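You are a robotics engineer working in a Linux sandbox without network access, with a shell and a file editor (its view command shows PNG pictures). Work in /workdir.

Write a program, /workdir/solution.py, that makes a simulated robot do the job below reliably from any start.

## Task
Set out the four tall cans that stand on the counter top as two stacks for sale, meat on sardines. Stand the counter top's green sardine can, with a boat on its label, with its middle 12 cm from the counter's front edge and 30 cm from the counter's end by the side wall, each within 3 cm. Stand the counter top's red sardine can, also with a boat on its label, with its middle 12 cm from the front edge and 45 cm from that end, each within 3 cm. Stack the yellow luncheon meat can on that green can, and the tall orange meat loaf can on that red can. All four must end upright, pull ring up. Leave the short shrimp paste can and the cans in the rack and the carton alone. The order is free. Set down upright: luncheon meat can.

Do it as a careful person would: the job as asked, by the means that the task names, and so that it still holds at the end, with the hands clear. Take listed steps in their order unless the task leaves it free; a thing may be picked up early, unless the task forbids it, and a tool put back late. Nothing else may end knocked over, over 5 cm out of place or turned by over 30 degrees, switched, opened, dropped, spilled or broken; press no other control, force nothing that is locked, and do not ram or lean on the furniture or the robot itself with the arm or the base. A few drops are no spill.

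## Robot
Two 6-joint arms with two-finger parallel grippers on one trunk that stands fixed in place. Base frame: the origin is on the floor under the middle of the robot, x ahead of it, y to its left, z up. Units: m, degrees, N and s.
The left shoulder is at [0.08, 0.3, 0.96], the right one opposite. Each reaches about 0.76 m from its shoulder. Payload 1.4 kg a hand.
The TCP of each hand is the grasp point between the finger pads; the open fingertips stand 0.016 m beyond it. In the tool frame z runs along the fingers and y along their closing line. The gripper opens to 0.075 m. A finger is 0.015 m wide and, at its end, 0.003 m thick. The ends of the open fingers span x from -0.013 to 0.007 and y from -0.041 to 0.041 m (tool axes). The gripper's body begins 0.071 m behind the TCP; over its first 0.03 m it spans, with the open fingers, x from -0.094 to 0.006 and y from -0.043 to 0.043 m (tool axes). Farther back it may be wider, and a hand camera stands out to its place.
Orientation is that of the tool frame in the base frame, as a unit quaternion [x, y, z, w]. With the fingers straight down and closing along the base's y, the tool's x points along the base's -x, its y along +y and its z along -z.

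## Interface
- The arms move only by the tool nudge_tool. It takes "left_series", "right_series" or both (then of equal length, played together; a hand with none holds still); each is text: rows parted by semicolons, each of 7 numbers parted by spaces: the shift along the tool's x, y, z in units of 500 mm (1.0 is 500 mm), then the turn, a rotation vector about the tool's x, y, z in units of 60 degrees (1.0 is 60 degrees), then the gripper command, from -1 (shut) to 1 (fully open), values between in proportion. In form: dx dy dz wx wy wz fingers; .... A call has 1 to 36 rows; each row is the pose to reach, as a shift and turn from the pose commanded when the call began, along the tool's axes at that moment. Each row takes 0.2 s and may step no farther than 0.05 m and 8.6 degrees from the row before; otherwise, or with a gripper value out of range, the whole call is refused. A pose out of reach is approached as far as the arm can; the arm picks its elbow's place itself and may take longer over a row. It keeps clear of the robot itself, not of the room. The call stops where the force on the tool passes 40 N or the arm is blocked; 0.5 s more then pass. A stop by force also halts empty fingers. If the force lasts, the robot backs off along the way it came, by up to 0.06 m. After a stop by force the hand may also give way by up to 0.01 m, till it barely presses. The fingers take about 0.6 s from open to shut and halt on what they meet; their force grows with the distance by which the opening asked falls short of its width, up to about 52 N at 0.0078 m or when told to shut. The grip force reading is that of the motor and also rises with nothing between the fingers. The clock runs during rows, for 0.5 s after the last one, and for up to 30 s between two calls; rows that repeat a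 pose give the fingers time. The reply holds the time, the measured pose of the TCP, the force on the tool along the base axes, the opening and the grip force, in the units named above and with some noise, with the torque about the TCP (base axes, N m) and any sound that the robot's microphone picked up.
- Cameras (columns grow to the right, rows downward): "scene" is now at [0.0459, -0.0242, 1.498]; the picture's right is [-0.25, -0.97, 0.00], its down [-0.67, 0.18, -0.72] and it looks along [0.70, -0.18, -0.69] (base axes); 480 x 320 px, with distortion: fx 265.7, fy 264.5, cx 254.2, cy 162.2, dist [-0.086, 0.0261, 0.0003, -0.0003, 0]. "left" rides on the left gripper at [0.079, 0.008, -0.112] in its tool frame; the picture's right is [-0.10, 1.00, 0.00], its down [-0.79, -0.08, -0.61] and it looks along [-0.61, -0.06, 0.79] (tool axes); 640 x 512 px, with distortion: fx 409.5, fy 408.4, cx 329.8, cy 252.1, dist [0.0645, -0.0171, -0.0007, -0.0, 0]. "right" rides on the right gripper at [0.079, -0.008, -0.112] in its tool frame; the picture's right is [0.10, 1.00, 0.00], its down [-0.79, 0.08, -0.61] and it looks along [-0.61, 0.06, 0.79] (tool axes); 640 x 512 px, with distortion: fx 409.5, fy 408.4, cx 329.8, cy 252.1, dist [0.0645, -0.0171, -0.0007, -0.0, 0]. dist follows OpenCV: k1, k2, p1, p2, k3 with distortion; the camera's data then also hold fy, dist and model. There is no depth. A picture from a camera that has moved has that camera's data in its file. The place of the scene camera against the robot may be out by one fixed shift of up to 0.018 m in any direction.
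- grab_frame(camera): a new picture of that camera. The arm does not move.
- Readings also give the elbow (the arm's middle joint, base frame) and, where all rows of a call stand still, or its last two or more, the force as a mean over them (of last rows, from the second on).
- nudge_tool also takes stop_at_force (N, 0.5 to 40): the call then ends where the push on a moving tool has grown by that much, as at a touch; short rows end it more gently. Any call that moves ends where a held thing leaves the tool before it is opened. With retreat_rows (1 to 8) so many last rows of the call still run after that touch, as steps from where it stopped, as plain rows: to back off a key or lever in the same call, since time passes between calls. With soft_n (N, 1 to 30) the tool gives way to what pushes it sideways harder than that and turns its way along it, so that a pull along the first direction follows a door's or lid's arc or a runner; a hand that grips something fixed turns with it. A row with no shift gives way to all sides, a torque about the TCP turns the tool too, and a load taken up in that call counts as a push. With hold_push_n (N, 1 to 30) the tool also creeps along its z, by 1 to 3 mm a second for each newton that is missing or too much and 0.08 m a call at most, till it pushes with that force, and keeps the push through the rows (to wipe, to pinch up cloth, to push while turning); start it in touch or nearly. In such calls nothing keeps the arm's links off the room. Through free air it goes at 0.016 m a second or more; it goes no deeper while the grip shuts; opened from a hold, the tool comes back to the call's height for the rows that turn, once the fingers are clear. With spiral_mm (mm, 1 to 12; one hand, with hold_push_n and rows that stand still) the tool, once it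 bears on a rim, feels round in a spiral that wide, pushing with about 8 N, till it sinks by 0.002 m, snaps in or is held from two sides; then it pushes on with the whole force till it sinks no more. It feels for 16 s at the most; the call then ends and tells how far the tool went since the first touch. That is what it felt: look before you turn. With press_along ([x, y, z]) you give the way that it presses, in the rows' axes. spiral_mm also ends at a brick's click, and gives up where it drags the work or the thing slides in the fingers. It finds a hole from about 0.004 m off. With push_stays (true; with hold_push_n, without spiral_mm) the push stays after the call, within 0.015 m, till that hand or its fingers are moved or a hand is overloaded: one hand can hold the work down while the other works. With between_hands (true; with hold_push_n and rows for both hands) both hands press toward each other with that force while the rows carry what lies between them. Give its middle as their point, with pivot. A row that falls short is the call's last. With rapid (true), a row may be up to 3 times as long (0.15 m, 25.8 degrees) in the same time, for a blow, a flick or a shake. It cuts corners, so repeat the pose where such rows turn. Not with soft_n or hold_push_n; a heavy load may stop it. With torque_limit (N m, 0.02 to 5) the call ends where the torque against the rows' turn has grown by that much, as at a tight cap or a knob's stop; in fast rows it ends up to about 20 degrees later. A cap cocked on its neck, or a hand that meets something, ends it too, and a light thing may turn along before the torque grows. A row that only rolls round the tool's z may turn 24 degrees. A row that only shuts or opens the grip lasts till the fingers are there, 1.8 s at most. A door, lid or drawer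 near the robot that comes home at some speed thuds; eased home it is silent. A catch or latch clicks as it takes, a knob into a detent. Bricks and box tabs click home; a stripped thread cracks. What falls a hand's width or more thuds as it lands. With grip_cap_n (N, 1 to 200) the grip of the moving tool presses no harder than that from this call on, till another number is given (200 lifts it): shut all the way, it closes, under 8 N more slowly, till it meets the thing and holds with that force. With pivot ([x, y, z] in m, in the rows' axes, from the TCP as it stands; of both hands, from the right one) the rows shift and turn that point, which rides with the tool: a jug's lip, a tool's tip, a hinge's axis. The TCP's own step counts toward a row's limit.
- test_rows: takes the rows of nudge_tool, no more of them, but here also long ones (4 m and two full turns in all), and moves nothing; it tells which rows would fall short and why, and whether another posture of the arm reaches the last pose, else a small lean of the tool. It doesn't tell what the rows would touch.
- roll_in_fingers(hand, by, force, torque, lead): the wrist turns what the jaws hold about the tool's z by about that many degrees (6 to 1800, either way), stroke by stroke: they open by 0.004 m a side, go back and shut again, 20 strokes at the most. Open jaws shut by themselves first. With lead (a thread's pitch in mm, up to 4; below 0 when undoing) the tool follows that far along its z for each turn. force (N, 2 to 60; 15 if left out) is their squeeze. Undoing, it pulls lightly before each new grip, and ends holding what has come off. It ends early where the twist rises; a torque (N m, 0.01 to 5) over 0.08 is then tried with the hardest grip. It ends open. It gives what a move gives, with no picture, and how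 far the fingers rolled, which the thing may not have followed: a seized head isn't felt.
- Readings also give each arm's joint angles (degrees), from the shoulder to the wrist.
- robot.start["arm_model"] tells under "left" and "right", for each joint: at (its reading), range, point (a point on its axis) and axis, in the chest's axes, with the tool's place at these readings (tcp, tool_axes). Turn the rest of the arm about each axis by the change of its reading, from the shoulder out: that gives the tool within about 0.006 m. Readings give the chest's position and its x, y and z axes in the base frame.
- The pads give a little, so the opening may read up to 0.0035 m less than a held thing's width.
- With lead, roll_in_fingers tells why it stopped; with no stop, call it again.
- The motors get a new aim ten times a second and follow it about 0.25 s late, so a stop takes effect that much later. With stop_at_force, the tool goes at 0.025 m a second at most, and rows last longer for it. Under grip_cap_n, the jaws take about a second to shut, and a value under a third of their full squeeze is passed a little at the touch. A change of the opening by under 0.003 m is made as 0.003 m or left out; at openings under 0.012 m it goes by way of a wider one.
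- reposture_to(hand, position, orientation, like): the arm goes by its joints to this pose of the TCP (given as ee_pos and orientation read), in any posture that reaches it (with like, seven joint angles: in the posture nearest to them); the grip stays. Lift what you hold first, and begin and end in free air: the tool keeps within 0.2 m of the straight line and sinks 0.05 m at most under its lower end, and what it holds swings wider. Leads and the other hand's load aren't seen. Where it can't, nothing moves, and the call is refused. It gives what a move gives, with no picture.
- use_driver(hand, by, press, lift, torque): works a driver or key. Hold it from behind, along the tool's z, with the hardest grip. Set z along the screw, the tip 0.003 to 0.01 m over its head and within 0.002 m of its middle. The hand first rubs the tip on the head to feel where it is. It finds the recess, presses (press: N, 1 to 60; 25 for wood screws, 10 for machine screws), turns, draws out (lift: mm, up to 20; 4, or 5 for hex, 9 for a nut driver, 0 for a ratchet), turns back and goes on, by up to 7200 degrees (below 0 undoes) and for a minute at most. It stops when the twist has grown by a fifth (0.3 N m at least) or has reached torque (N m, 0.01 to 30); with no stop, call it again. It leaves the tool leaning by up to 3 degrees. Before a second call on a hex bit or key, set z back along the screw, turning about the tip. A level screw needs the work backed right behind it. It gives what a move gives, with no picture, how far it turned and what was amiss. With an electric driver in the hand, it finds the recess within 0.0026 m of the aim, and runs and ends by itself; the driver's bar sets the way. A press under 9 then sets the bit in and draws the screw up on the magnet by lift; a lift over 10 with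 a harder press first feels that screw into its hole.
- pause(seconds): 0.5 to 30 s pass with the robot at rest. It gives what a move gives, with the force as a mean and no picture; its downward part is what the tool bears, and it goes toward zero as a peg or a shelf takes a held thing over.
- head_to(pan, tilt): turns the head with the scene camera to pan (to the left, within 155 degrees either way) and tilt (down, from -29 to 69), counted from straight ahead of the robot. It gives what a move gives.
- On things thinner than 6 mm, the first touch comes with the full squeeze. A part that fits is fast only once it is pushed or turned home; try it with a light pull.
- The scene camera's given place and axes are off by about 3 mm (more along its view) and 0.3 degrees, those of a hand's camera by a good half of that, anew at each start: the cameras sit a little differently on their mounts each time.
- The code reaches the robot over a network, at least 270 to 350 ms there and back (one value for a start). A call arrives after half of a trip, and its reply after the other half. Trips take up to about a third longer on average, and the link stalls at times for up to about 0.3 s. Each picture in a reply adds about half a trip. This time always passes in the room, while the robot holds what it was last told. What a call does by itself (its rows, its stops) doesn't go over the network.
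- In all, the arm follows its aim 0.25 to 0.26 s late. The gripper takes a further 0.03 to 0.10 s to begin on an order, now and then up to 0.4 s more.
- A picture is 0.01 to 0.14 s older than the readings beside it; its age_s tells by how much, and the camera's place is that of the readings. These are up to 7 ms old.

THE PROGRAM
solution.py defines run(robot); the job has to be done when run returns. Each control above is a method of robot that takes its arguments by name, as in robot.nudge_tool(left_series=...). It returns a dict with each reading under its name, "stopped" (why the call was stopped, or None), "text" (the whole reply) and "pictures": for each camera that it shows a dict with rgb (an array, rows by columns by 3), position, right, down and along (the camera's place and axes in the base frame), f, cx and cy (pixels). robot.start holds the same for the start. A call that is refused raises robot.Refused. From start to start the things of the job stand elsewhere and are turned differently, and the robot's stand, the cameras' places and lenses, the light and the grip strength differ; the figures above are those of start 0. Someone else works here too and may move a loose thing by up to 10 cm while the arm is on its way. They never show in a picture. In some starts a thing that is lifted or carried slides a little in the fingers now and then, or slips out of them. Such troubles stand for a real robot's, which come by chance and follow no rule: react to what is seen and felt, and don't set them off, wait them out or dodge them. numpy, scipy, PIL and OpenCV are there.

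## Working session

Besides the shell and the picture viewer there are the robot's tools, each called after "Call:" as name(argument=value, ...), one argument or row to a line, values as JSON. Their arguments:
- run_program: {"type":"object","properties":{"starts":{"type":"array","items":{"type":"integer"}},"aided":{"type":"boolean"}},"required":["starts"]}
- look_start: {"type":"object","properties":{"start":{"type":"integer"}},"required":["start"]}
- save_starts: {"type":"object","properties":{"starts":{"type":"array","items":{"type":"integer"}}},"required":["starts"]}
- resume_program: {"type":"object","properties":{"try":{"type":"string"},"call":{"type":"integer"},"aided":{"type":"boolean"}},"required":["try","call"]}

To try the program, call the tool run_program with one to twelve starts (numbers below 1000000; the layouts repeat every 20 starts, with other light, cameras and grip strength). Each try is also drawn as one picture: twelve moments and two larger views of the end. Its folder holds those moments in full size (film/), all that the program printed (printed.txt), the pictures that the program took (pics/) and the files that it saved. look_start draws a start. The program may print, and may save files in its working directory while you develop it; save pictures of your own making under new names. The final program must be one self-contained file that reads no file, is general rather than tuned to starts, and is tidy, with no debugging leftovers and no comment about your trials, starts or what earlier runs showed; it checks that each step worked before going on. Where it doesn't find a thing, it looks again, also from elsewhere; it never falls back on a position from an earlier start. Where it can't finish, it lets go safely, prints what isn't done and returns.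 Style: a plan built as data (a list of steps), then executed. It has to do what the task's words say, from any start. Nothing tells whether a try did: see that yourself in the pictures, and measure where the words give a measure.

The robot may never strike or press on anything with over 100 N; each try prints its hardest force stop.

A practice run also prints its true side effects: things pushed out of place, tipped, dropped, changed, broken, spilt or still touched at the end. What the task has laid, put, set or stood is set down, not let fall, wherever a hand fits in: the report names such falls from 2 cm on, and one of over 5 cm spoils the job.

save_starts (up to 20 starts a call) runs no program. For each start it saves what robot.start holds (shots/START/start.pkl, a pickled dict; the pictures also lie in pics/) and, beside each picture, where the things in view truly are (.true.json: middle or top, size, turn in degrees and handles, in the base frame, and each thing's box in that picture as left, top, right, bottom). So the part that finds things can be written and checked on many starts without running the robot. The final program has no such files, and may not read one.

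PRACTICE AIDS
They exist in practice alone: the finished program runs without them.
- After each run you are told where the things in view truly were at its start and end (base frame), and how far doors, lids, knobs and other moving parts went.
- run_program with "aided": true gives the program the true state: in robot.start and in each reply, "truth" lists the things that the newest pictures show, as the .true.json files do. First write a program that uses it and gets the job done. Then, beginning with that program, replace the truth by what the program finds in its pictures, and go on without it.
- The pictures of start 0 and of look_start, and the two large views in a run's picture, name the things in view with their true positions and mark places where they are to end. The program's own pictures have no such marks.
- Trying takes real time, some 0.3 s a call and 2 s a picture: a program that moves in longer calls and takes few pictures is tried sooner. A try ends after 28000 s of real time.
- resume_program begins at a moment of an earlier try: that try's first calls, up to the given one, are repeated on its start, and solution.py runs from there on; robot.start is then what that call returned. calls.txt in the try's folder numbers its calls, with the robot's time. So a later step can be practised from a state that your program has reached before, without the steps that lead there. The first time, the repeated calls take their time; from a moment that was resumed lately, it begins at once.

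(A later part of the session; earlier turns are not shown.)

Call:
run_program(
  starts=[20,21,34,36,17,25,13,19],
  aided=true,
)

```text
start 20: the program ran to its end; ended at 487 s after 220 calls; force stops 0; side effects: none; picture: runs/010_start20/film.png
truly, at the start (base frame, m): boat-label sardine can middle [0.601, -0.169, 0.964], turned 29.0 degrees; counter top top [0.67, 0.25, 0.92], turned -90.0 degrees; boat-label sardine can middle [0.623, 0.152, 0.964], turned -160.0 degrees; luncheon meat can middle [0.64, -0.057, 0.964], turned 127.0 degrees; meat loaf can middle [0.614, 0.074, 0.964], turned -172.0 degrees; card drawer middle [0.548, 0.532, 0.848], slid to 0.0 (shut 0.0, open 0.28); cloth drawer middle [0.548, -0.041, 0.848], slid to 0.0 (shut 0.0, open 0.28); price card middle [0.73, -0.25, 0.92], turned -82.0 degrees; sardine carton front flap middle [0.693, 0.5, 0.983], turned to 248.0 degrees (shut 0.0, open 252.0); inner cupboard right door middle [0.388, 0.393, 0.455], turned to 0.0 degrees (shut 0.0, open 100.0)
truly, at the end (base frame, m): boat-label sardine can middle [0.512, -0.064, 0.964], turned 30.0 degrees; counter top top [0.67, 0.25, 0.92], turned -90.0 degrees; boat-label sardine can middle [0.512, 0.076, 0.964], turned -160.0 degrees; luncheon meat can middle [0.512, -0.064, 1.051], turned 80.0 degrees; meat loaf can middle [0.512, 0.077, 1.051], turned 175.0 degrees; card drawer middle [0.548, 0.532, 0.848], slid to 0.0 (shut 0.0, open 0.28)
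truly, parts that move: card drawer slides from 0 (shut) to 280 (open) mm: 0 at the start, 0 to 0 on the way, 0 at the end; cloth drawer slides from 0 (shut) to 280 (open) mm: 0 at the start, 0 to 0 on the way, 0 at the end; sardine carton front flap turns from 0 (shut) to 252 (open) degrees: 248 at the start, 248 to 248 on the way, 248 at the end; inner cupboard right door turns from 0 (shut) to 100 (open) degrees: 0 at the start, 0 to 0 on the way, 0 at the end; sardine carton right flap turns from 0 (shut) to 194 (open) degrees: 186 at the start, 186 to 186 on the way, 186 at the end
Could not move the meat loaf can: the right hand has no place to watch from.
Could not move the luncheon meat can: the right hand stopped: stopped in row 9 (right hand): the held thing left the tool; the commanded pose is now the measured one.
Both stacks stand.
END t 486 green [4.0, 4.0] red [4.0, -6.0] y-g [0.0, 0.0, 87.0] o-r [0.0, 1.0, 87.0] [0, 0, 0, 0]

start 21: the program ran to its end; ended at 434 s after 191 calls; force stops 0; side effects: none; picture: runs/010_start21/film.png
truly, at the start (base frame, m): boat-label sardine can middle [0.52, -0.086, 0.964], turned -17.0 degrees; counter top top [0.62, 0.3, 0.92], turned -90.0 degrees; boat-label sardine can middle [0.528, 0.203, 0.964], turned 141.0 degrees; luncheon meat can middle [0.58, 0.0, 0.964], turned -90.0 degrees; meat loaf can middle [0.56, 0.111, 0.964], turned -92.0 degrees; card drawer middle [0.498, 0.582, 0.848], slid to 0.0 (shut 0.0, open 0.28); price card middle [0.68, -0.2, 0.92], turned -82.0 degrees; sardine carton front flap middle [0.643, 0.55, 0.983], turned to 248.0 degrees (shut 0.0, open 252.0); cloth drawer middle [0.498, 0.009, 0.848], slid to 0.0 (shut 0.0, open 0.28)
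truly, at the end (base frame, m): boat-label sardine can middle [0.453, -0.014, 0.964], turned -18.0 degrees; counter top top [0.62, 0.3, 0.92], turned -90.0 degrees; boat-label sardine can middle [0.462, 0.126, 0.964], turned 141.0 degrees; luncheon meat can middle [0.453, -0.013, 1.051], turned -129.0 degrees; meat loaf can middle [0.462, 0.126, 1.051], turned -112.0 degrees; card drawer middle [0.498, 0.582, 0.848], slid to 0.0 (shut 0.0, open 0.28); sardine carton front flap middle [0.643, 0.55, 0.983], turned to 248.0 degrees (shut 0.0, open 252.0); price card middle [0.68, -0.2, 0.92], turned -82.0 degrees
truly, parts that move: card drawer slides from 0 (shut) to 280 (open) mm: 0 at the start, 0 to 0 on the way, 0 at the end; sardine carton front flap turns from 0 (shut) to 252 (open) degrees: 248 at the start, 248 to 248 on the way, 248 at the end; cloth drawer slides from 0 (shut) to 280 (open) mm: 0 at the start, 0 to 0 on the way, 0 at the end; sardine carton right flap turns from 0 (shut) to 194 (open) degrees: 186 at the start, 186 to 186 on the way, 186 at the end
Could not move the meat loaf can: the right hand has no place to watch from.
208s    TRUE moved orange [470.0, -25.0, 964.0] -> [446.0, -115.0, 964.0] 0
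Could not move the meat loaf can: the left hand's camera does not see the meat loaf can.
Both stacks stand.
END t 433 green [-5.0, 4.0] red [4.0, -6.0] y-g [0.0, 1.0, 87.0] o-r [0.0, 0.0, 87.0] [0, 0, 0, 0]

start 34: the program ran to its end; ended at 327 s after 152 calls; force stops 0; side effects: loaf box tipped; picture: runs/010_start34/film.png
truly, at the start (base frame, m): boat-label sardine can middle [0.529, -0.162, 0.964], turned -19.0 degrees; counter top top [0.62, 0.25, 0.92], turned -90.0 degrees; boat-label sardine can middle [0.551, 0.162, 0.964], turned 147.0 degrees; luncheon meat can middle [0.578, -0.063, 0.964], turned -103.0 degrees; meat loaf can middle [0.561, 0.068, 0.964], turned -47.0 degrees; card drawer middle [0.498, 0.532, 0.848], slid to 0.0 (shut 0.0, open 0.28); sardine carton front flap middle [0.643, 0.5, 0.983], turned to 248.0 degrees (shut 0.0, open 252.0); cloth drawer middle [0.498, -0.041, 0.848], slid to 0.0 (shut 0.0, open 0.28); sardine carton right flap middle [0.755, 0.329, 1.017], turned to 186.0 degrees (shut 0.0, open 194.0)
truly, at the end (base frame, m): boat-label sardine can middle [0.462, -0.062, 0.964], turned -11.0 degrees; counter top top [0.62, 0.25, 0.92], turned -90.0 degrees; boat-label sardine can middle [0.468, 0.084, 0.964], turned 170.0 degrees; luncheon meat can middle [0.578, -0.063, 0.964], turned -103.0 degrees; meat loaf can middle [0.525, -0.017, 0.947], turned -46.0 degrees; card drawer middle [0.498, 0.532, 0.848], slid to 0.0 (shut 0.0, open 0.28); sardine carton front flap middle [0.643, 0.5, 0.983], turned to 248.0 degrees (shut 0.0, open 252.0); price card middle [0.68, -0.25, 0.92], turned -82.0 degrees
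truly, parts that move: card drawer slides from 0 (shut) to 280 (open) mm: 0 at the start, 0 to 0 on the way, 0 at the end; sardine carton front flap turns from 0 (shut) to 252 (open) degrees: 248 at the start, 248 to 248 on the way, 248 at the end; cloth drawer slides from 0 (shut) to 280 (open) mm: 0 at the start, 0 to 0 on the way, 0 at the end; sardine carton right flap turns from 0 (shut) to 194 (open) degrees: 186 at the start, 186 to 186 on the way, 186 at the end
79s    TRUE moved red [551.0, 162.0, 964.0] -> [583.0, 100.0, 964.0] 0
Could not move the red sardine can: the left hand's camera does not see the red sardine can.
Could not move the meat loaf can: the right hand has no place to watch from.
Could not move the meat loaf can: the right hand stopped: stopped in row 6 (right hand): the held thing left the tool; the commanded pose is now the measured one.
Not done: stack the luncheon meat can on the green sardine can.
Not done: stack the meat loaf can on the red sardine can.
END t 326 green [4.0, 6.0] red [10.0, 2.0] y-g [116.0, -1.0, 0.0] o-r [57.0, -101.0, -17.0] [0, 0, 0, 90]

start 36: the program ran to its end; ended at 651 s after 297 calls; force stops 0; side effects: none; picture: runs/010_start36/film.png
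truly, at the start (base frame, m): boat-label sardine can middle [0.588, -0.181, 0.964], turned -120.0 degrees; counter top top [0.67, 0.2, 0.92], turned -90.0 degrees; boat-label sardine can middle [0.603, 0.111, 0.964], turned 82.0 degrees; luncheon meat can middle [0.63, -0.1, 0.964], turned -90.0 degrees; meat loaf can middle [0.614, 0.021, 0.964], turned 26.0 degrees; card drawer middle [0.548, 0.482, 0.848], slid to 0.0 (shut 0.0, open 0.28); cloth drawer middle [0.548, -0.091, 0.848], slid to 0.0 (shut 0.0, open 0.28); price card middle [0.73, -0.3, 0.92], turned -82.0 degrees; sardine carton front flap middle [0.693, 0.45, 0.983], turned to 248.0 degrees (shut 0.0, open 252.0); inner cupboard right door middle [0.388, 0.343, 0.455], turned to 0.0 degrees (shut 0.0, open 100.0); end cupboard right door middle [0.388, -0.23, 0.455], turned to 0.0 degrees (shut 0.0, open 100.0)
truly, at the end (base frame, m): boat-label sardine can middle [0.513, -0.278, 0.964], turned -119.0 degrees; counter top top [0.67, 0.2, 0.92], turned -90.0 degrees; boat-label sardine can middle [0.516, 0.021, 0.964], turned 112.0 degrees; luncheon meat can middle [0.588, -0.279, 0.964], turned -126.0 degrees; meat loaf can middle [0.519, 0.02, 1.051], turned 25.0 degrees; card drawer middle [0.548, 0.482, 0.848], slid to 0.0 (shut 0.0, open 0.28); sardine carton front flap middle [0.693, 0.45, 0.983], turned to 248.0 degrees (shut 0.0, open 252.0); cloth drawer middle [0.548, -0.091, 0.848], slid to 0.0 (shut 0.0, open 0.28)
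truly, parts that move: card drawer slides from 0 (shut) to 280 (open) mm: 0 at the start, 0 to 0 on the way, 0 at the end; cloth drawer slides from 0 (shut) to 280 (open) mm: 0 at the start, 0 to 0 on the way, 0 at the end; sardine carton front flap turns from 0 (shut) to 252 (open) degrees: 248 at the start, 248 to 248 on the way, 248 at the end; inner cupboard right door turns from 0 (shut) to 100 (open) degrees: 0 at the start, 0 to 0 on the way, 0 at the end; end cupboard right door turns from 0 (shut) to 100 (open) degrees: 0 at the start, 0 to 0 on the way, 0 at the end; sardine carton right flap turns from 0 (shut) to 194 (open) degrees: 186 at the start, 186 to 186 on the way, 186 at the end
28s    TRUE moved orange [614.0, 21.0, 964.0] -> [664.0, -7.0, 964.0] 0
28s    TRUE moved orange [664.0, -7.0, 964.0] -> [669.0, -10.0, 964.0] 0
Could not move the meat loaf can: the right hand's camera does not see the meat loaf can.
Could not move the meat loaf can: the right hand stopped: stopped in row 11 (right hand): the held thing left the tool; the commanded pose is now the measured one.
Could not move the meat loaf can: the right hand stopped: stopped in row 5 (right hand): the held thing left the tool; the commanded pose is now the measured one.
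Not done: stand the green sardine can 12 cm from the front edge and 30 cm from the end.
Not done: stack the luncheon meat can on the green sardine can.
END t 651 green [5.0, -160.0] red [8.0, -11.0] y-g [75.0, -1.0, 0.0] o-r [3.0, -1.0, 87.0] [0, 0, 0, 0]

start 17: the program ran to its end; ended at 399 s after 177 calls; force stops 0; side effects: none; picture: runs/010_start17/film.png
truly, at the start (base frame, m): boat-label sardine can middle [0.542, -0.093, 0.964], turned 98.0 degrees; boat-label sardine can middle [0.533, 0.232, 0.964], turned 44.0 degrees; luncheon meat can middle [0.568, -0.014, 0.964], turned -107.0 degrees; meat loaf can middle [0.569, 0.13, 0.964], turned -4.0 degrees; card drawer middle [0.498, 0.582, 0.848], slid to 0.0 (shut 0.0, open 0.28); price card middle [0.68, -0.2, 0.92], turned -82.0 degrees; sardine carton front flap middle [0.643, 0.55, 0.983], turned to 248.0 degrees (shut 0.0, open 252.0); cloth drawer middle [0.498, 0.009, 0.848], slid to 0.0 (shut 0.0, open 0.28)
truly, at the end (base frame, m): boat-label sardine can middle [0.46, -0.009, 0.964], turned 98.0 degrees; counter top top [0.62, 0.3, 0.92], turned -90.0 degrees; boat-label sardine can middle [0.452, 0.129, 0.964], turned 72.0 degrees; luncheon meat can middle [0.461, -0.008, 1.051], turned -152.0 degrees; meat loaf can middle [0.452, 0.13, 1.051], turned 37.0 degrees; card drawer middle [0.498, 0.582, 0.848], slid to 0.0 (shut 0.0, open 0.28); sardine carton front flap middle [0.643, 0.55, 0.983], turned to 248.0 degrees (shut 0.0, open 252.0); price card middle [0.68, -0.2, 0.92], turned -82.0 degrees
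truly, parts that move: card drawer slides from 0 (shut) to 280 (open) mm: 0 at the start, 0 to 0 on the way, 0 at the end; sardine carton front flap turns from 0 (shut) to 252 (open) degrees: 248 at the start, 248 to 248 on the way, 248 at the end; cloth drawer slides from 0 (shut) to 280 (open) mm: 0 at the start, 0 to 0 on the way, 0 at the end; sardine carton right flap turns from 0 (shut) to 194 (open) degrees: 186 at the start, 186 to 186 on the way, 186 at the end
Both stacks stand.
END t 399 green [2.0, 9.0] red [-6.0, -3.0] y-g [1.0, 1.0, 87.0] o-r [0.0, 1.0, 87.0] [0, 0, 0, 0]

start 25: the program ran to its end; ended at 568 s after 246 calls; force stops 0; side effects: none; picture: runs/010_start25/film.png
truly, at the start (base frame, m): boat-label sardine can middle [0.548, -0.133, 0.964], turned -63.0 degrees; counter top top [0.62, 0.25, 0.92], turned -90.0 degrees; boat-label sardine can middle [0.548, 0.188, 0.964], turned -115.0 degrees; luncheon meat can middle [0.568, -0.037, 0.964], turned 97.0 degrees; meat loaf can middle [0.563, 0.082, 0.964], turned 6.0 degrees; card drawer middle [0.498, 0.532, 0.848], slid to 0.0 (shut 0.0, open 0.28); sardine carton front flap middle [0.643, 0.5, 0.983], turned to 248.0 degrees (shut 0.0, open 252.0); cloth drawer middle [0.498, -0.041, 0.848], slid to 0.0 (shut 0.0, open 0.28)
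truly, at the end (base frame, m): boat-label sardine can middle [0.463, -0.064, 0.964], turned -48.0 degrees; counter top top [0.62, 0.25, 0.92], turned -90.0 degrees; boat-label sardine can middle [0.463, 0.072, 0.964], turned -93.0 degrees; luncheon meat can middle [0.465, -0.063, 1.051], turned 158.0 degrees; meat loaf can middle [0.462, 0.073, 1.051], turned 15.0 degrees; card drawer middle [0.498, 0.532, 0.848], slid to 0.0 (shut 0.0, open 0.28); sardine carton front flap middle [0.643, 0.5, 0.983], turned to 248.0 degrees (shut 0.0, open 252.0); price card middle [0.68, -0.25, 0.92], turned -82.0 degrees; cloth drawer middle [0.498, -0.041, 0.848], slid to 0.0 (shut 0.0, open 0.28)
truly, parts that move: card drawer slides from 0 (shut) to 280 (open) mm: 0 at the start, 0 to 0 on the way, 0 at the end; sardine carton front flap turns from 0 (shut) to 252 (open) degrees: 248 at the start, 248 to 248 on the way, 248 at the end; cloth drawer slides from 0 (shut) to 280 (open) mm: 0 at the start, 0 to 0 on the way, 0 at the end; sardine carton right flap turns from 0 (shut) to 194 (open) degrees: 186 at the start, 186 to 186 on the way, 186 at the end
Could not move the luncheon meat can: the luncheon meat can could not be lined up with the green sardine can.
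391s    TRUE moved orange [466.0, -235.0, 964.0] -> [480.0, -320.0, 964.0] 0
Could not move the meat loaf can: the right hand's camera does not see the meat loaf can.
Both stacks stand.
END t 567 green [5.0, 4.0] red [5.0, -10.0] y-g [2.0, 1.0, 87.0] o-r [-1.0, 1.0, 87.0] [0, 0, 0, 0]

start 13: the program ran to its end; ended at 282 s after 128 calls; force stops 0; side effects: none; picture: runs/010_start13/film.png
truly, at the start (base frame, m): boat-label sardine can middle [0.539, -0.181, 0.964], turned 142.0 degrees; counter top top [0.62, 0.2, 0.92], turned -90.0 degrees; boat-label sardine can middle [0.533, 0.129, 0.964], turned 2.0 degrees; luncheon meat can middle [0.575, -0.09, 0.964], turned 53.0 degrees; meat loaf can middle [0.571, 0.023, 0.964], turned -140.0 degrees; card drawer middle [0.498, 0.482, 0.848], slid to 0.0 (shut 0.0, open 0.28); sardine carton front flap middle [0.643, 0.45, 0.983], turned to 248.0 degrees (shut 0.0, open 252.0)
truly, at the end (base frame, m): boat-label sardine can middle [0.461, -0.113, 0.964], turned 143.0 degrees; counter top top [0.62, 0.2, 0.92], turned -90.0 degrees; boat-label sardine can middle [0.462, 0.025, 0.964], turned 2.0 degrees; luncheon meat can middle [0.46, -0.112, 1.051], turned 8.0 degrees; meat loaf can middle [0.463, 0.023, 1.051], turned -97.0 degrees; card drawer middle [0.498, 0.482, 0.848], slid to 0.0 (shut 0.0, open 0.28); sardine carton front flap middle [0.643, 0.45, 0.983], turned to 248.0 degrees (shut 0.0, open 252.0); cloth drawer middle [0.498, -0.091, 0.848], slid to 0.0 (shut 0.0, open 0.28); price card middle [0.68, -0.3, 0.92], turned -82.0 degrees
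truly, parts that move: card drawer slides from 0 (shut) to 280 (open) mm: 0 at the start, 0 to 0 on the way, 0 at the end; sardine carton front flap turns from 0 (shut) to 252 (open) degrees: 248 at the start, 248 to 248 on the way, 248 at the end; cloth drawer slides from 0 (shut) to 280 (open) mm: 0 at the start, 0 to 0 on the way, 0 at the end; sardine carton right flap turns from 0 (shut) to 194 (open) degrees: 186 at the start, 186 to 186 on the way, 186 at the end
Both stacks stand.
END t 281 green [3.0, 5.0] red [4.0, -7.0] y-g [-1.0, 1.0, 87.0] o-r [1.0, -2.0, 87.0] [0, 0, 0, 0]

start 19: the program ran to its end; ended at 375 s after 166 calls; force stops 0; side effects: none; picture: runs/010_start19/film.png
truly, at the start (base frame, m): boat-label sardine can middle [0.522, -0.149, 0.964], turned -177.0 degrees; counter top top [0.57, 0.25, 0.92], turned -90.0 degrees; boat-label sardine can middle [0.5, 0.17, 0.964], turned -42.0 degrees; luncheon meat can middle [0.543, -0.069, 0.964], turned -121.0 degrees; meat loaf can middle [0.549, 0.067, 0.964], turned 108.0 degrees; card drawer middle [0.448, 0.532, 0.848], slid to 0.0 (shut 0.0, open 0.28); sardine carton front flap middle [0.593, 0.5, 0.983], turned to 248.0 degrees (shut 0.0, open 252.0); sardine carton right flap middle [0.705, 0.329, 1.017], turned to 186.0 degrees (shut 0.0, open 194.0); cloth drawer middle [0.448, -0.041, 0.848], slid to 0.0 (shut 0.0, open 0.28); fish-label sardine can middle [0.705, 0.413, 0.968], turned 92.0 degrees; fish-label sardine can middle [0.705, 0.471, 0.968], turned 2.0 degrees
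truly, at the end (base frame, m): boat-label sardine can middle [0.414, -0.062, 0.964], turned 168.0 degrees; counter top top [0.57, 0.25, 0.92], turned -90.0 degrees; boat-label sardine can middle [0.416, 0.076, 0.964], turned -42.0 degrees; luncheon meat can middle [0.416, -0.062, 1.051], turned -151.0 degrees; meat loaf can middle [0.418, 0.075, 1.051], turned 139.0 degrees; sardine carton front flap middle [0.593, 0.5, 0.983], turned to 248.0 degrees (shut 0.0, open 252.0); card drawer middle [0.448, 0.532, 0.848], slid to 0.0 (shut 0.0, open 0.28); price card middle [0.63, -0.25, 0.92], turned -82.0 degrees; sardine carton right flap middle [0.705, 0.329, 1.017], turned to 186.0 degrees (shut 0.0, open 194.0); fish-label sardine can middle [0.705, 0.413, 0.968], turned 92.0 degrees
truly, parts that move: card drawer slides from 0 (shut) to 280 (open) mm: 0 at the start, 0 to 0 on the way, 0 at the end; sardine carton front flap turns from 0 (shut) to 252 (open) degrees: 248 at the start, 248 to 248 on the way, 248 at the end; sardine carton right flap turns from 0 (shut) to 194 (open) degrees: 186 at the start, 186 to 186 on the way, 186 at the end; cloth drawer slides from 0 (shut) to 280 (open) mm: 0 at the start, 0 to 0 on the way, 0 at the end
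Could not move the meat loaf can: the meat loaf can is not seen over the red sardine can.
Both stacks stand.
END t 375 green [6.0, 6.0] red [8.0, -6.0] y-g [2.0, 0.0, 87.0] o-r [2.0, -1.0, 87.0] [0, 0, 0, 0]
```

```bash
cd /workdir; for s in 20 34 36; do echo == $s; grep -E "^(TAKE|GLANCE|TROUBLE|FINGERS)|TRUE" runs/010_start$s/trace.txt | grep -v "unseen set() {}" | sed 's/twist.*//; s/\.0,/,/g; s/\.0\]/]/g' | cut -c1-200; done
```

```text
== 20
GLANCE 0.0 unseen set() {'green': ([215.6, 198.9], 963), 'red': ([237.7, 523.7], 963), 'yellow': ([255.2, 313.9], 963), 'orange': ([227.9, 444.6], 963)}
TAKE orange right az 45.0 pitch 62
FINGERS -1 orange [614, 74, 964] 0 -> [613, 75, 964] 0 op 0.0524 
GLANCE 0.015 unseen {'green', 'yellow'} {}
FINGERS 1 orange [508, -64, 965] 3 -> [510, -63, 964] 0 op 0.0749 
GLANCE 0.0 unseen set() {'green': ([215.6, 199.2], 963), 'red': ([237.7, 523.7], 963), 'yellow': ([254.9, 313.1], 963), 'orange': ([123.9, 305.5], 963)}
TAKE red left az -30.0 pitch 55
FINGERS -1 red [623, 152, 964] 0 -> [623, 152, 964] 0 op 0.0517 
FINGERS 1 red [511, 76, 964] 1 -> [512, 76, 964] 0 op 0.0749 
GLANCE 0.0 unseen set() {'green': ([215.6, 199.2], 963), 'yellow': ([254.5, 313.1], 963), 'orange': ([123.9, 305.5], 963), 'red': ([125.8, 446.5], 963)}
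TAKE orange left az -30.0 pitch 55
FINGERS -1 orange [510, -63, 964] 0 -> [511, -61, 964] 0 op 0.0521 
GLANCE 0.015 unseen {'yellow', 'red'} {}
TROUBLE move the meat loaf can the right hand has no place to watch from
FINGERS 1 orange [518, -62, 964] 1 -> [518, -63, 964] 0 op 0.0749 
GLANCE 0.0 unseen set() {'green': ([215.6, 199.2], 963), 'yellow': ([255.2, 313.5], 963), 'red': ([124.6, 446.5], 963), 'orange': ([131.1, 305.9], 963)}
TAKE orange right az 30.0 pitch 55
FINGERS -1 orange [518, -63, 964] 0 -> [518, -63, 964] 0 op 0.0521 
GLANCE 0.015 unseen {'green', 'yellow'} {}
FINGERS 1 orange [512, 77, 1052] 1 -> [512, 77, 1051] 0 op 0.0749 
GLANCE 0.0 unseen set() {'green': ([215.6, 198.9], 963), 'yellow': ([255.2, 313.5], 963), 'red': ([132.5, 448.4], 963), 'orange': ([125, 447.2], 1051)}
TAKE green right az 30.0 pitch 55
FINGERS -1 green [601, -169, 964] 0 -> [601, -169, 964] 0 op 0.0521 
FINGERS 1 green [509, -65, 965] 3 -> [512, -64, 964] 0 op 0.0749 
GLANCE 0.0 unseen set() {'yellow': ([255.2, 313.5], 963), 'red': ([132.5, 448.4], 963), 'orange': ([125, 447.2], 1051), 'green': ([128, 305.5], 963)}
TAKE yellow right az 52.5 pitch 55
FINGERS -1 yellow [640, -57, 964] 0 -> [641, -57, 964] 0 op 0.0528 
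TROUBLE move the luncheon meat can the right hand stopped: stopped in row 9 (right hand): the held thing left the tool; the commanded pose is now the measured one
FINGERS 1 yellow [618, -63, 964] 0 -> [618, -63, 964] 0 op 0.0749 
GLANCE 0.0 unseen set() {'red': ([133.2, 448.4], 963), 'orange': ([125, 447.2], 1051), 'green': ([128, 305.5], 963), 'yellow': ([233.5, 307], 963)}
TAKE yellow right az 67.5 pitch 68
FINGERS -1 yellow [618, -63, 964] 0 -> [618, -63, 964] 0 op 0.0524 
FINGERS 1 yellow [512, -63, 1053] 1 -> [512, -64, 1051] 0 op 0.0749 
GLANCE 0.0 unseen set() {'red': ([132.5, 448.4], 963), 'orange': ([125, 447.2], 1051), 'green': ([129.9, 305.1], 963), 'yellow': ([124.6, 305.1], 1051)}
== 34
GLANCE 0.0 unseen set() {'green': ([191.6, 203.7], 963), 'red': ([214.9, 531.9], 963), 'yellow': ([240, 304.4], 963), 'orange': ([224.8, 437.4], 963)}
TAKE orange right az 30.0 pitch 55
FINGERS -1 orange [561, 68, 964] 0 -> [562, 68, 964] 0 op 0.052 
GLANCE 0.015 unseen {'yellow', 'green'} {}
FINGERS 1 orange [461, -69, 965] 2 -> [462, -68, 964] 0 op 0.0749 
GLANCE 0.0 unseen set() {'green': ([192, 203.9], 963), 'red': ([214.9, 531.9], 963), 'yellow': ([239.6, 304.4], 963), 'orange': ([126.1, 300.9], 963)}
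TAKE red left az -30.0 pitch 55
79s    TRUE moved red [551, 162, 964] -> [583, 100, 964] 0
TROUBLE move the red sardine can the left hand's camera does not see the red sardine can
GLANCE 0.0 unseen set() {'green': ([192, 203.9], 963), 'yellow': ([239.2, 304.7], 963), 'orange': ([126.1, 300.9], 963), 'red': ([246.1, 468.6], 963)}
TAKE red left az -45.0 pitch 55
FINGERS -1 red [583, 100, 964] 0 -> [585, 101, 964] 0 op 0.0525 
FINGERS 1 red [464, 82, 966] 4 -> [468, 84, 964] 0 op 0.0746 
GLANCE 0.0 unseen set() {'green': ([191.6, 203.9], 963), 'yellow': ([239.2, 304.7], 963), 'orange': ([126.1, 300.9], 963), 'red': ([130.4, 452.6], 963)}
TAKE orange left az -30.0 pitch 55
FINGERS -1 orange [462, -68, 964] 0 -> [463, -67, 964] 0 op 0.0528 
GLANCE 0.015 unseen {'yellow', 'red'} {}
TROUBLE move the meat loaf can the right hand has no place to watch from
FINGERS 1 orange [466, -68, 964] 2 -> [466, -69, 964] 0 op 0.0746 
GLANCE 0.0 unseen set() {'green': ([192, 203.9], 963), 'yellow': ([239.2, 304.7], 963), 'red': ([130.4, 452.6], 963), 'orange': ([129.5, 300.5], 963)}
TAKE orange right az 30.0 pitch 55
FINGERS -1 orange [466, -69, 964] 0 -> [467, -69, 964] 0 op 0.0523 
GLANCE 0.015 unseen {'yellow', 'green'} {}
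TROUBLE move the meat loaf can the right hand stopped: stopped in row 6 (right hand): the held thing left the tool; the commanded pose is now the measured one
FINGERS 1 orange [525, -17, 947] 90 -> [525, -17, 947] 90 op 0.0749 
GLANCE 0.0 unseen set() {'green': ([192.4, 203.8], 963), 'yellow': ([239.2, 304.7], 963), 'red': ([130.4, 452.6], 963), 'orange': ([187.8, 349], 947)}
TAKE green right az 30.0 pitch 55
FINGERS -1 green [529, -162, 964] 0 -> [529, -162, 964] 0 op 0.052 
FINGERS 1 green [461, -62, 964] 1 -> [462, -62, 964] 0 op 0.0749 
GLANCE 0.0 unseen set() {'yellow': ([238.9, 304.4], 963), 'red': ([130.8, 452.6], 963), 'orange': ([189.6, 349], 947), 'green': ([129.5, 309.8], 963)}
== 36
GLANCE 0.0 unseen set() {'green': ([198.1, 235], 963), 'red': ([213.7, 525.4], 963), 'yellow': ([238.9, 315.4], 963), 'orange': ([224, 435.7], 963)}
TAKE orange right az 30.0 pitch 55
28s    TRUE moved orange [614, 21, 964] -> [664, -7, 964] 0
28s    TRUE moved orange [664, -7, 964] -> [669, -10, 964] 0
TROUBLE move the meat loaf can the right hand's camera does not see the meat loaf can
GLANCE 0.0 unseen set() {'green': ([197.8, 235.4], 963), 'red': ([213.7, 525.4], 963), 'yellow': ([239.7, 315.4], 963), 'orange': ([276.8, 404.6], 963)}
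TAKE green right az 30.0 pitch 55
FINGERS -1 green [588, -181, 964] 0 -> [587, -179, 964] 0 op 0.0524 
FINGERS 1 green [516, -114, 964] 1 -> [516, -114, 964] 0 op 0.0744 
GLANCE 0.0 unseen set() {'red': ([213.7, 525.4], 963), 'yellow': ([240.4, 315.4], 963), 'orange': ([276.8, 404.6], 963), 'green': ([131, 301], 963)}
TAKE red left az -30.0 pitch 55
FINGERS -1 red [603, 111, 964] 0 -> [604, 113, 964] 0 op 0.0527 
FINGERS 1 red [515, 26, 967] 6 -> [516, 21, 964] 0 op 0.0747 
GLANCE 0.0 unseen set() {'yellow': ([239.7, 315.4], 963), 'orange': ([278.5, 404.3], 963), 'green': ([127.6, 301.8], 963), 'red': ([127.2, 436.3], 963)}
TAKE yellow right az 67.5 pitch 62
FINGERS -1 yellow [630, -100, 964] 0 -> [629, -99, 964] 0 op 0.0521 
FINGERS 1 yellow [514, -112, 1052] 1 -> [514, -113, 1051] 0 op 0.0747 
GLANCE 0.0 unseen set() {'orange': ([278.5, 404.3], 963), 'green': ([132.5, 300.6], 963), 'red': ([127.2, 436.3], 963), 'yellow': ([122.2, 303.2], 1051)}
TAKE yellow right az 30.0 pitch 55
FINGERS -1 yellow [514, -113, 1051] 0 -> [514, -112, 1051] 0 op 0.0524 
FINGERS 1 yellow [497, -202, 964] 2 -> [498, -201, 964] 0 op 0.075 
GLANCE 0.0 unseen set() {'orange': ([278.5, 404.3], 963), 'green': ([126.5, 301.8], 963), 'red': ([127.2, 436.3], 963), 'yellow': ([107, 214.9], 963)}
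TAKE orange right az 15.0 pitch 62
FINGERS -1 orange [669, -10, 964] 0 -> [669, -9, 964] 0 op 0.0521 
TROUBLE move the meat loaf can the right hand stopped: stopped in row 11 (right hand): the held thing left the tool; the commanded pose is now the measured one
FINGERS 1 orange [630, -3, 964] 0 -> [630, -3, 964] 0 op 0.075 
GLANCE 0.0 unseen {'orange'} {'green': ([126.5, 301.8], 963), 'red': ([127.6, 436.6], 963), 'yellow': ([107, 215.2], 963)}
GLANCE 0.0 unseen {'orange'} {}
TAKE orange right az 75.0 pitch 68
FINGERS -1 orange [630, -3, 964] 0 -> [629, -2, 964] 1 op 0.0521 
TROUBLE move the meat loaf can the right hand stopped: stopped in row 5 (right hand): the held thing left the tool; the commanded pose is now the measured one
FINGERS 1 orange [632, 3, 964] 0 -> [632, 3, 964] 0 op 0.075 
GLANCE 0.0 unseen {'orange'} {'green': ([126.5, 301.8], 963), 'red': ([128, 436.3], 963), 'yellow': ([107, 214.9], 963)}
GLANCE 0.0 unseen {'orange'} {}
TAKE yellow right az 30.0 pitch 55
FINGERS -1 yellow [498, -201, 964] 0 -> [498, -200, 964] 0 op 0.0515 
GLANCE 0.015 unseen {'orange'} {}
FINGERS 1 yellow [587, -279, 964] 1 -> [588, -279, 964] 0 op 0.0744 
GLANCE 0.0 unseen {'orange'} {'green': ([126.5, 301.8], 963), 'red': ([128.3, 436.2], 963), 'yellow': ([197, 137.1], 963)}
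GLANCE 0.0 unseen {'orange'} {}
TAKE green right az 30.0 pitch 55
FINGERS -1 green [516, -114, 964] 0 -> [515, -112, 964] 0 op 0.0524 
GLANCE 0.015 unseen {'yellow', 'orange'} {}
FINGERS 1 green [513, -278, 964] 1 -> [513, -278, 964] 0 op 0.075 
GLANCE 0.0 unseen {'orange'} {'red': ([128.3, 436.2], 963), 'yellow': ([197, 137.1], 963), 'green': ([123.5, 138.3], 963)}
GLANCE 0.0 unseen {'orange'} {}
TAKE orange right az 52.5 pitch 55
FINGERS -1 orange [632, 3, 964] 0 -> [631, 4, 964] 0 op 0.0521 
GLANCE 0.015 unseen {'yellow', 'green'} {}
FINGERS 1 orange [518, 21, 1052] 2 -> [519, 20, 1051] 0 op 0.0747 
GLANCE 0.0 unseen set() {'red': ([128.4, 437], 963), 'yellow': ([197.4, 137.1], 963), 'green': ([123.5, 138.3], 963), 'orange': ([129.5, 435.7], 1051)}
```

```bash
cd /workdir && tail -32 runs/010_start34/trace.txt | cut -c1-200; sed -n '/def watching_post/,/def misplacement/p' src/e_job.py
```

```text
259s left move [-85.8, 145.6, 69.1] err [-4.9, -0.0, 0.2] [0.2, 0.2, 0.6] shift [9.2, 17.5, -19.4] op 0.0746 
FINGERS 1 orange [525.0, -17.0, 947.0] 90 -> [525.0, -17.0, 947.0] 90 op 0.0749 twist [-0.2, -1.4, 0.2]
264s right move [0.0, 0.0, 110.0] err [-1.1, -0.6, 0.7] [-0.1, 0.1, 0.1] shift [-6.8, 9.7, 1.9] op 0.0749 
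268s right move [-173.8, -286.8, -97.9] err [-0.1, 0.4, -1.3] [0.1, -0.2, -0.3] shift [-6.8, 9.7, 1.9] op 0.0749 
GLANCE 0.0 unseen set() {'green': ([192.4, 203.8], 963), 'yellow': ([239.2, 304.7], 963), 'red': ([130.4, 452.6], 963), 'orange': ([187.8, 349.0], 947)}
TAKE green right az 30.0 pitch 55
276s right move [108.4, 114.1, -74.5] err [0.1, 1.4, -2.1] [0.0, 0.4, 0.4] shift [-6.8, 9.7, 1.9] op 0.0749 
  fit green OK d [-1.8, 6.9, -0.2] tilt [0.0, -0.5] q 0.82 0.39 vs true [-1.3, 13.3, -0.5] 0
280s right move [37.3, 27.6, -21.1] err [0.1, 0.1, 0.0] [-0.0, -0.2, -0.0] shift [-5.2, 3.1, 2.1] op 0.0749 
  fit green OK d [-0.3, -1.6, -0.3] tilt [0.6, 0.5] q 0.83 0.40 vs true [0.2, 4.7, -0.5] 0
283s right move [30.7, 16.3, -18.6] err [0.1, -0.9, 0.0] [-0.1, 0.1, -0.4] shift [-4.9, 4.7, 2.4] op 0.0749 
  fit green OK d [-0.2, -0.3, 0.5] tilt [0.5, 0.6] q 0.83 0.40 vs true [0.3, 6.1, 0.2] 0
287s right move [23.0, 14.2, -13.3] err [-0.0, 0.3, 0.7] [0.0, -0.0, 0.1] shift [-4.7, 4.9, 1.9] op 0.0749 
  fit green OK d [1.4, 0.4, -0.8] tilt [0.3, 0.1] q 0.80 0.40 vs true [1.9, 6.8, -1.1] 0
291s right move [32.6, 18.1, -19.9] err [0.2, 0.2, 0.3] [-0.2, 0.1, 0.3] shift [-6.1, 4.5, 2.7] op 0.0749 
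FINGERS -1 green [529.0, -162.0, 964.0] 0 -> [529.0, -162.0, 964.0] 0 op 0.052 twist [-0.1, -1.4, 0.2]
  fit green OK d [0.4, -1.0, 0.3] tilt [-0.5, 0.5] q 0.82 0.41 vs true [0.7, 5.8, 0.1] 0
GLANCE 0.015 unseen set() {}
300s right move [0.0, 0.0, 24.0] err [1.1, 0.5, -2.1] [0.2, -0.0, -0.2] shift [-6.3, 5.1, 2.4] op 0.052 
  fit green OK d [0.1, -1.2, -0.2] tilt [-0.3, -0.8] q 0.86 0.41 vs true [0.1, 5.7, 0.4] 0
306s right move [-73.0, 96.5, 2.5] err [-1.0, -0.0, 2.9] [0.1, -0.6, -0.0] shift [-6.3, 5.1, 2.4] op 0.052 
  fit green OK d [0.9, -0.8, -0.1] tilt [-0.6, -0.1] q 0.86 0.40 vs true [-0.1, 5.6, 0.7] 0
311s right move [0.5, 0.2, -19.0] err [-0.4, -0.3, -0.1] [0.2, -0.0, -0.2] shift [-6.3, 5.1, 2.4] op 0.052 NF
312s right move [0.4, 0.3, -3.9] err [0.3, 0.4, 2.3] [0.3, -0.3, 0.1] shift [-6.3, 5.1, 2.4] op 0.052 NF
314s right move [-0.3, -0.4, -6.3] err [0.7, -0.3, 1.1] [0.1, -0.3, -0.1] shift [-6.3, 5.1, 2.4] op 0.052 NF
315s right move [-0.7, 0.3, -5.1] err [0.7, 1.9, 4.8] [0.4, -0.6, 0.2] shift [-6.3, 5.1, 2.4] op 0.052 NF
316s right move [-0.7, -1.9, -8.8] err [4.0, 1.3, 9.0] [0.6, -1.4, -0.2] shift [-6.3, 5.1, 2.4] op 0.052 NF
318s right move [0.0, 0.0, -2.0] err [1.4, -0.2, 2.5] [0.2, -0.4, 0.2] shift [-6.3, 5.1, 2.4] op 0.052 NF
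FINGERS 1 green [461.0, -62.0, 964.0] 1 -> [462.0, -62.0, 964.0] 0 op 0.0749 twist [-0.1, -1.3, 0.2]
322s right move [0.0, 0.0, 110.0] err [0.3, -2.0, -1.0] [-0.0, -0.0, -0.1] shift [-6.3, 5.1, 2.4] op 0.0749 
326s right move [-170.6, -286.5, 33.2] err [-0.9, 1.4, 2.9] [-0.1, -0.1, 0.1] shift [-6.3, 5.1, 2.4] op 0.0749 
GLANCE 0.0 unseen set() {'yellow': ([238.9, 304.4], 963), 'red': ([130.8, 452.6], 963), 'orange': ([189.6, 349.0], 947), 'green': ([129.5, 309.8], 963)}
    def watching_post(self, watcher, base, hovering):
        """A pose from which the free hand's camera sees the stack, well aside of the other hand."""
        stack = self.cans[base].centre
        azimuths = np.arange(-80, 81, 5.0)
        poses = Pose(stack - 0.13 * heading(azimuths) + 0.085 * UP, tool_frame(azimuths, 52))
        centres, radii, _ = self.other(watcher).shape(joined([hovering.back(d) for d in (0, 0.06, 0.12)]))
        holder = Balls(centres.reshape(-1, 3), np.tile(radii, len(centres)))
        room = self.room(watcher, poses, [*self.obstacles(watcher), holder])
        sight_lines = np.linspace(stack, stack - 0.27 * heading(azimuths), 20)
        clear = np.min([can.distance(sight_lines).min(0) for name, can in self.cans.items() if name != base], axis=0)
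        aside = watcher.outward * (np.degrees(np.arctan2(hovering.tool[1, 2], hovering.tool[0, 2])) - azimuths)
        merit = np.minimum(room, 0.04) + np.minimum(clear, 0.04) - 0.0003 * np.abs(aside - 70)
        if room.max() < 0.015:
            raise Trouble(f"the {watcher.side} hand has no place to watch from")
        return poses[np.argmax(np.where(room < 0.015, -np.inf, merit))]

    def misplacement(self, hand, base):
```

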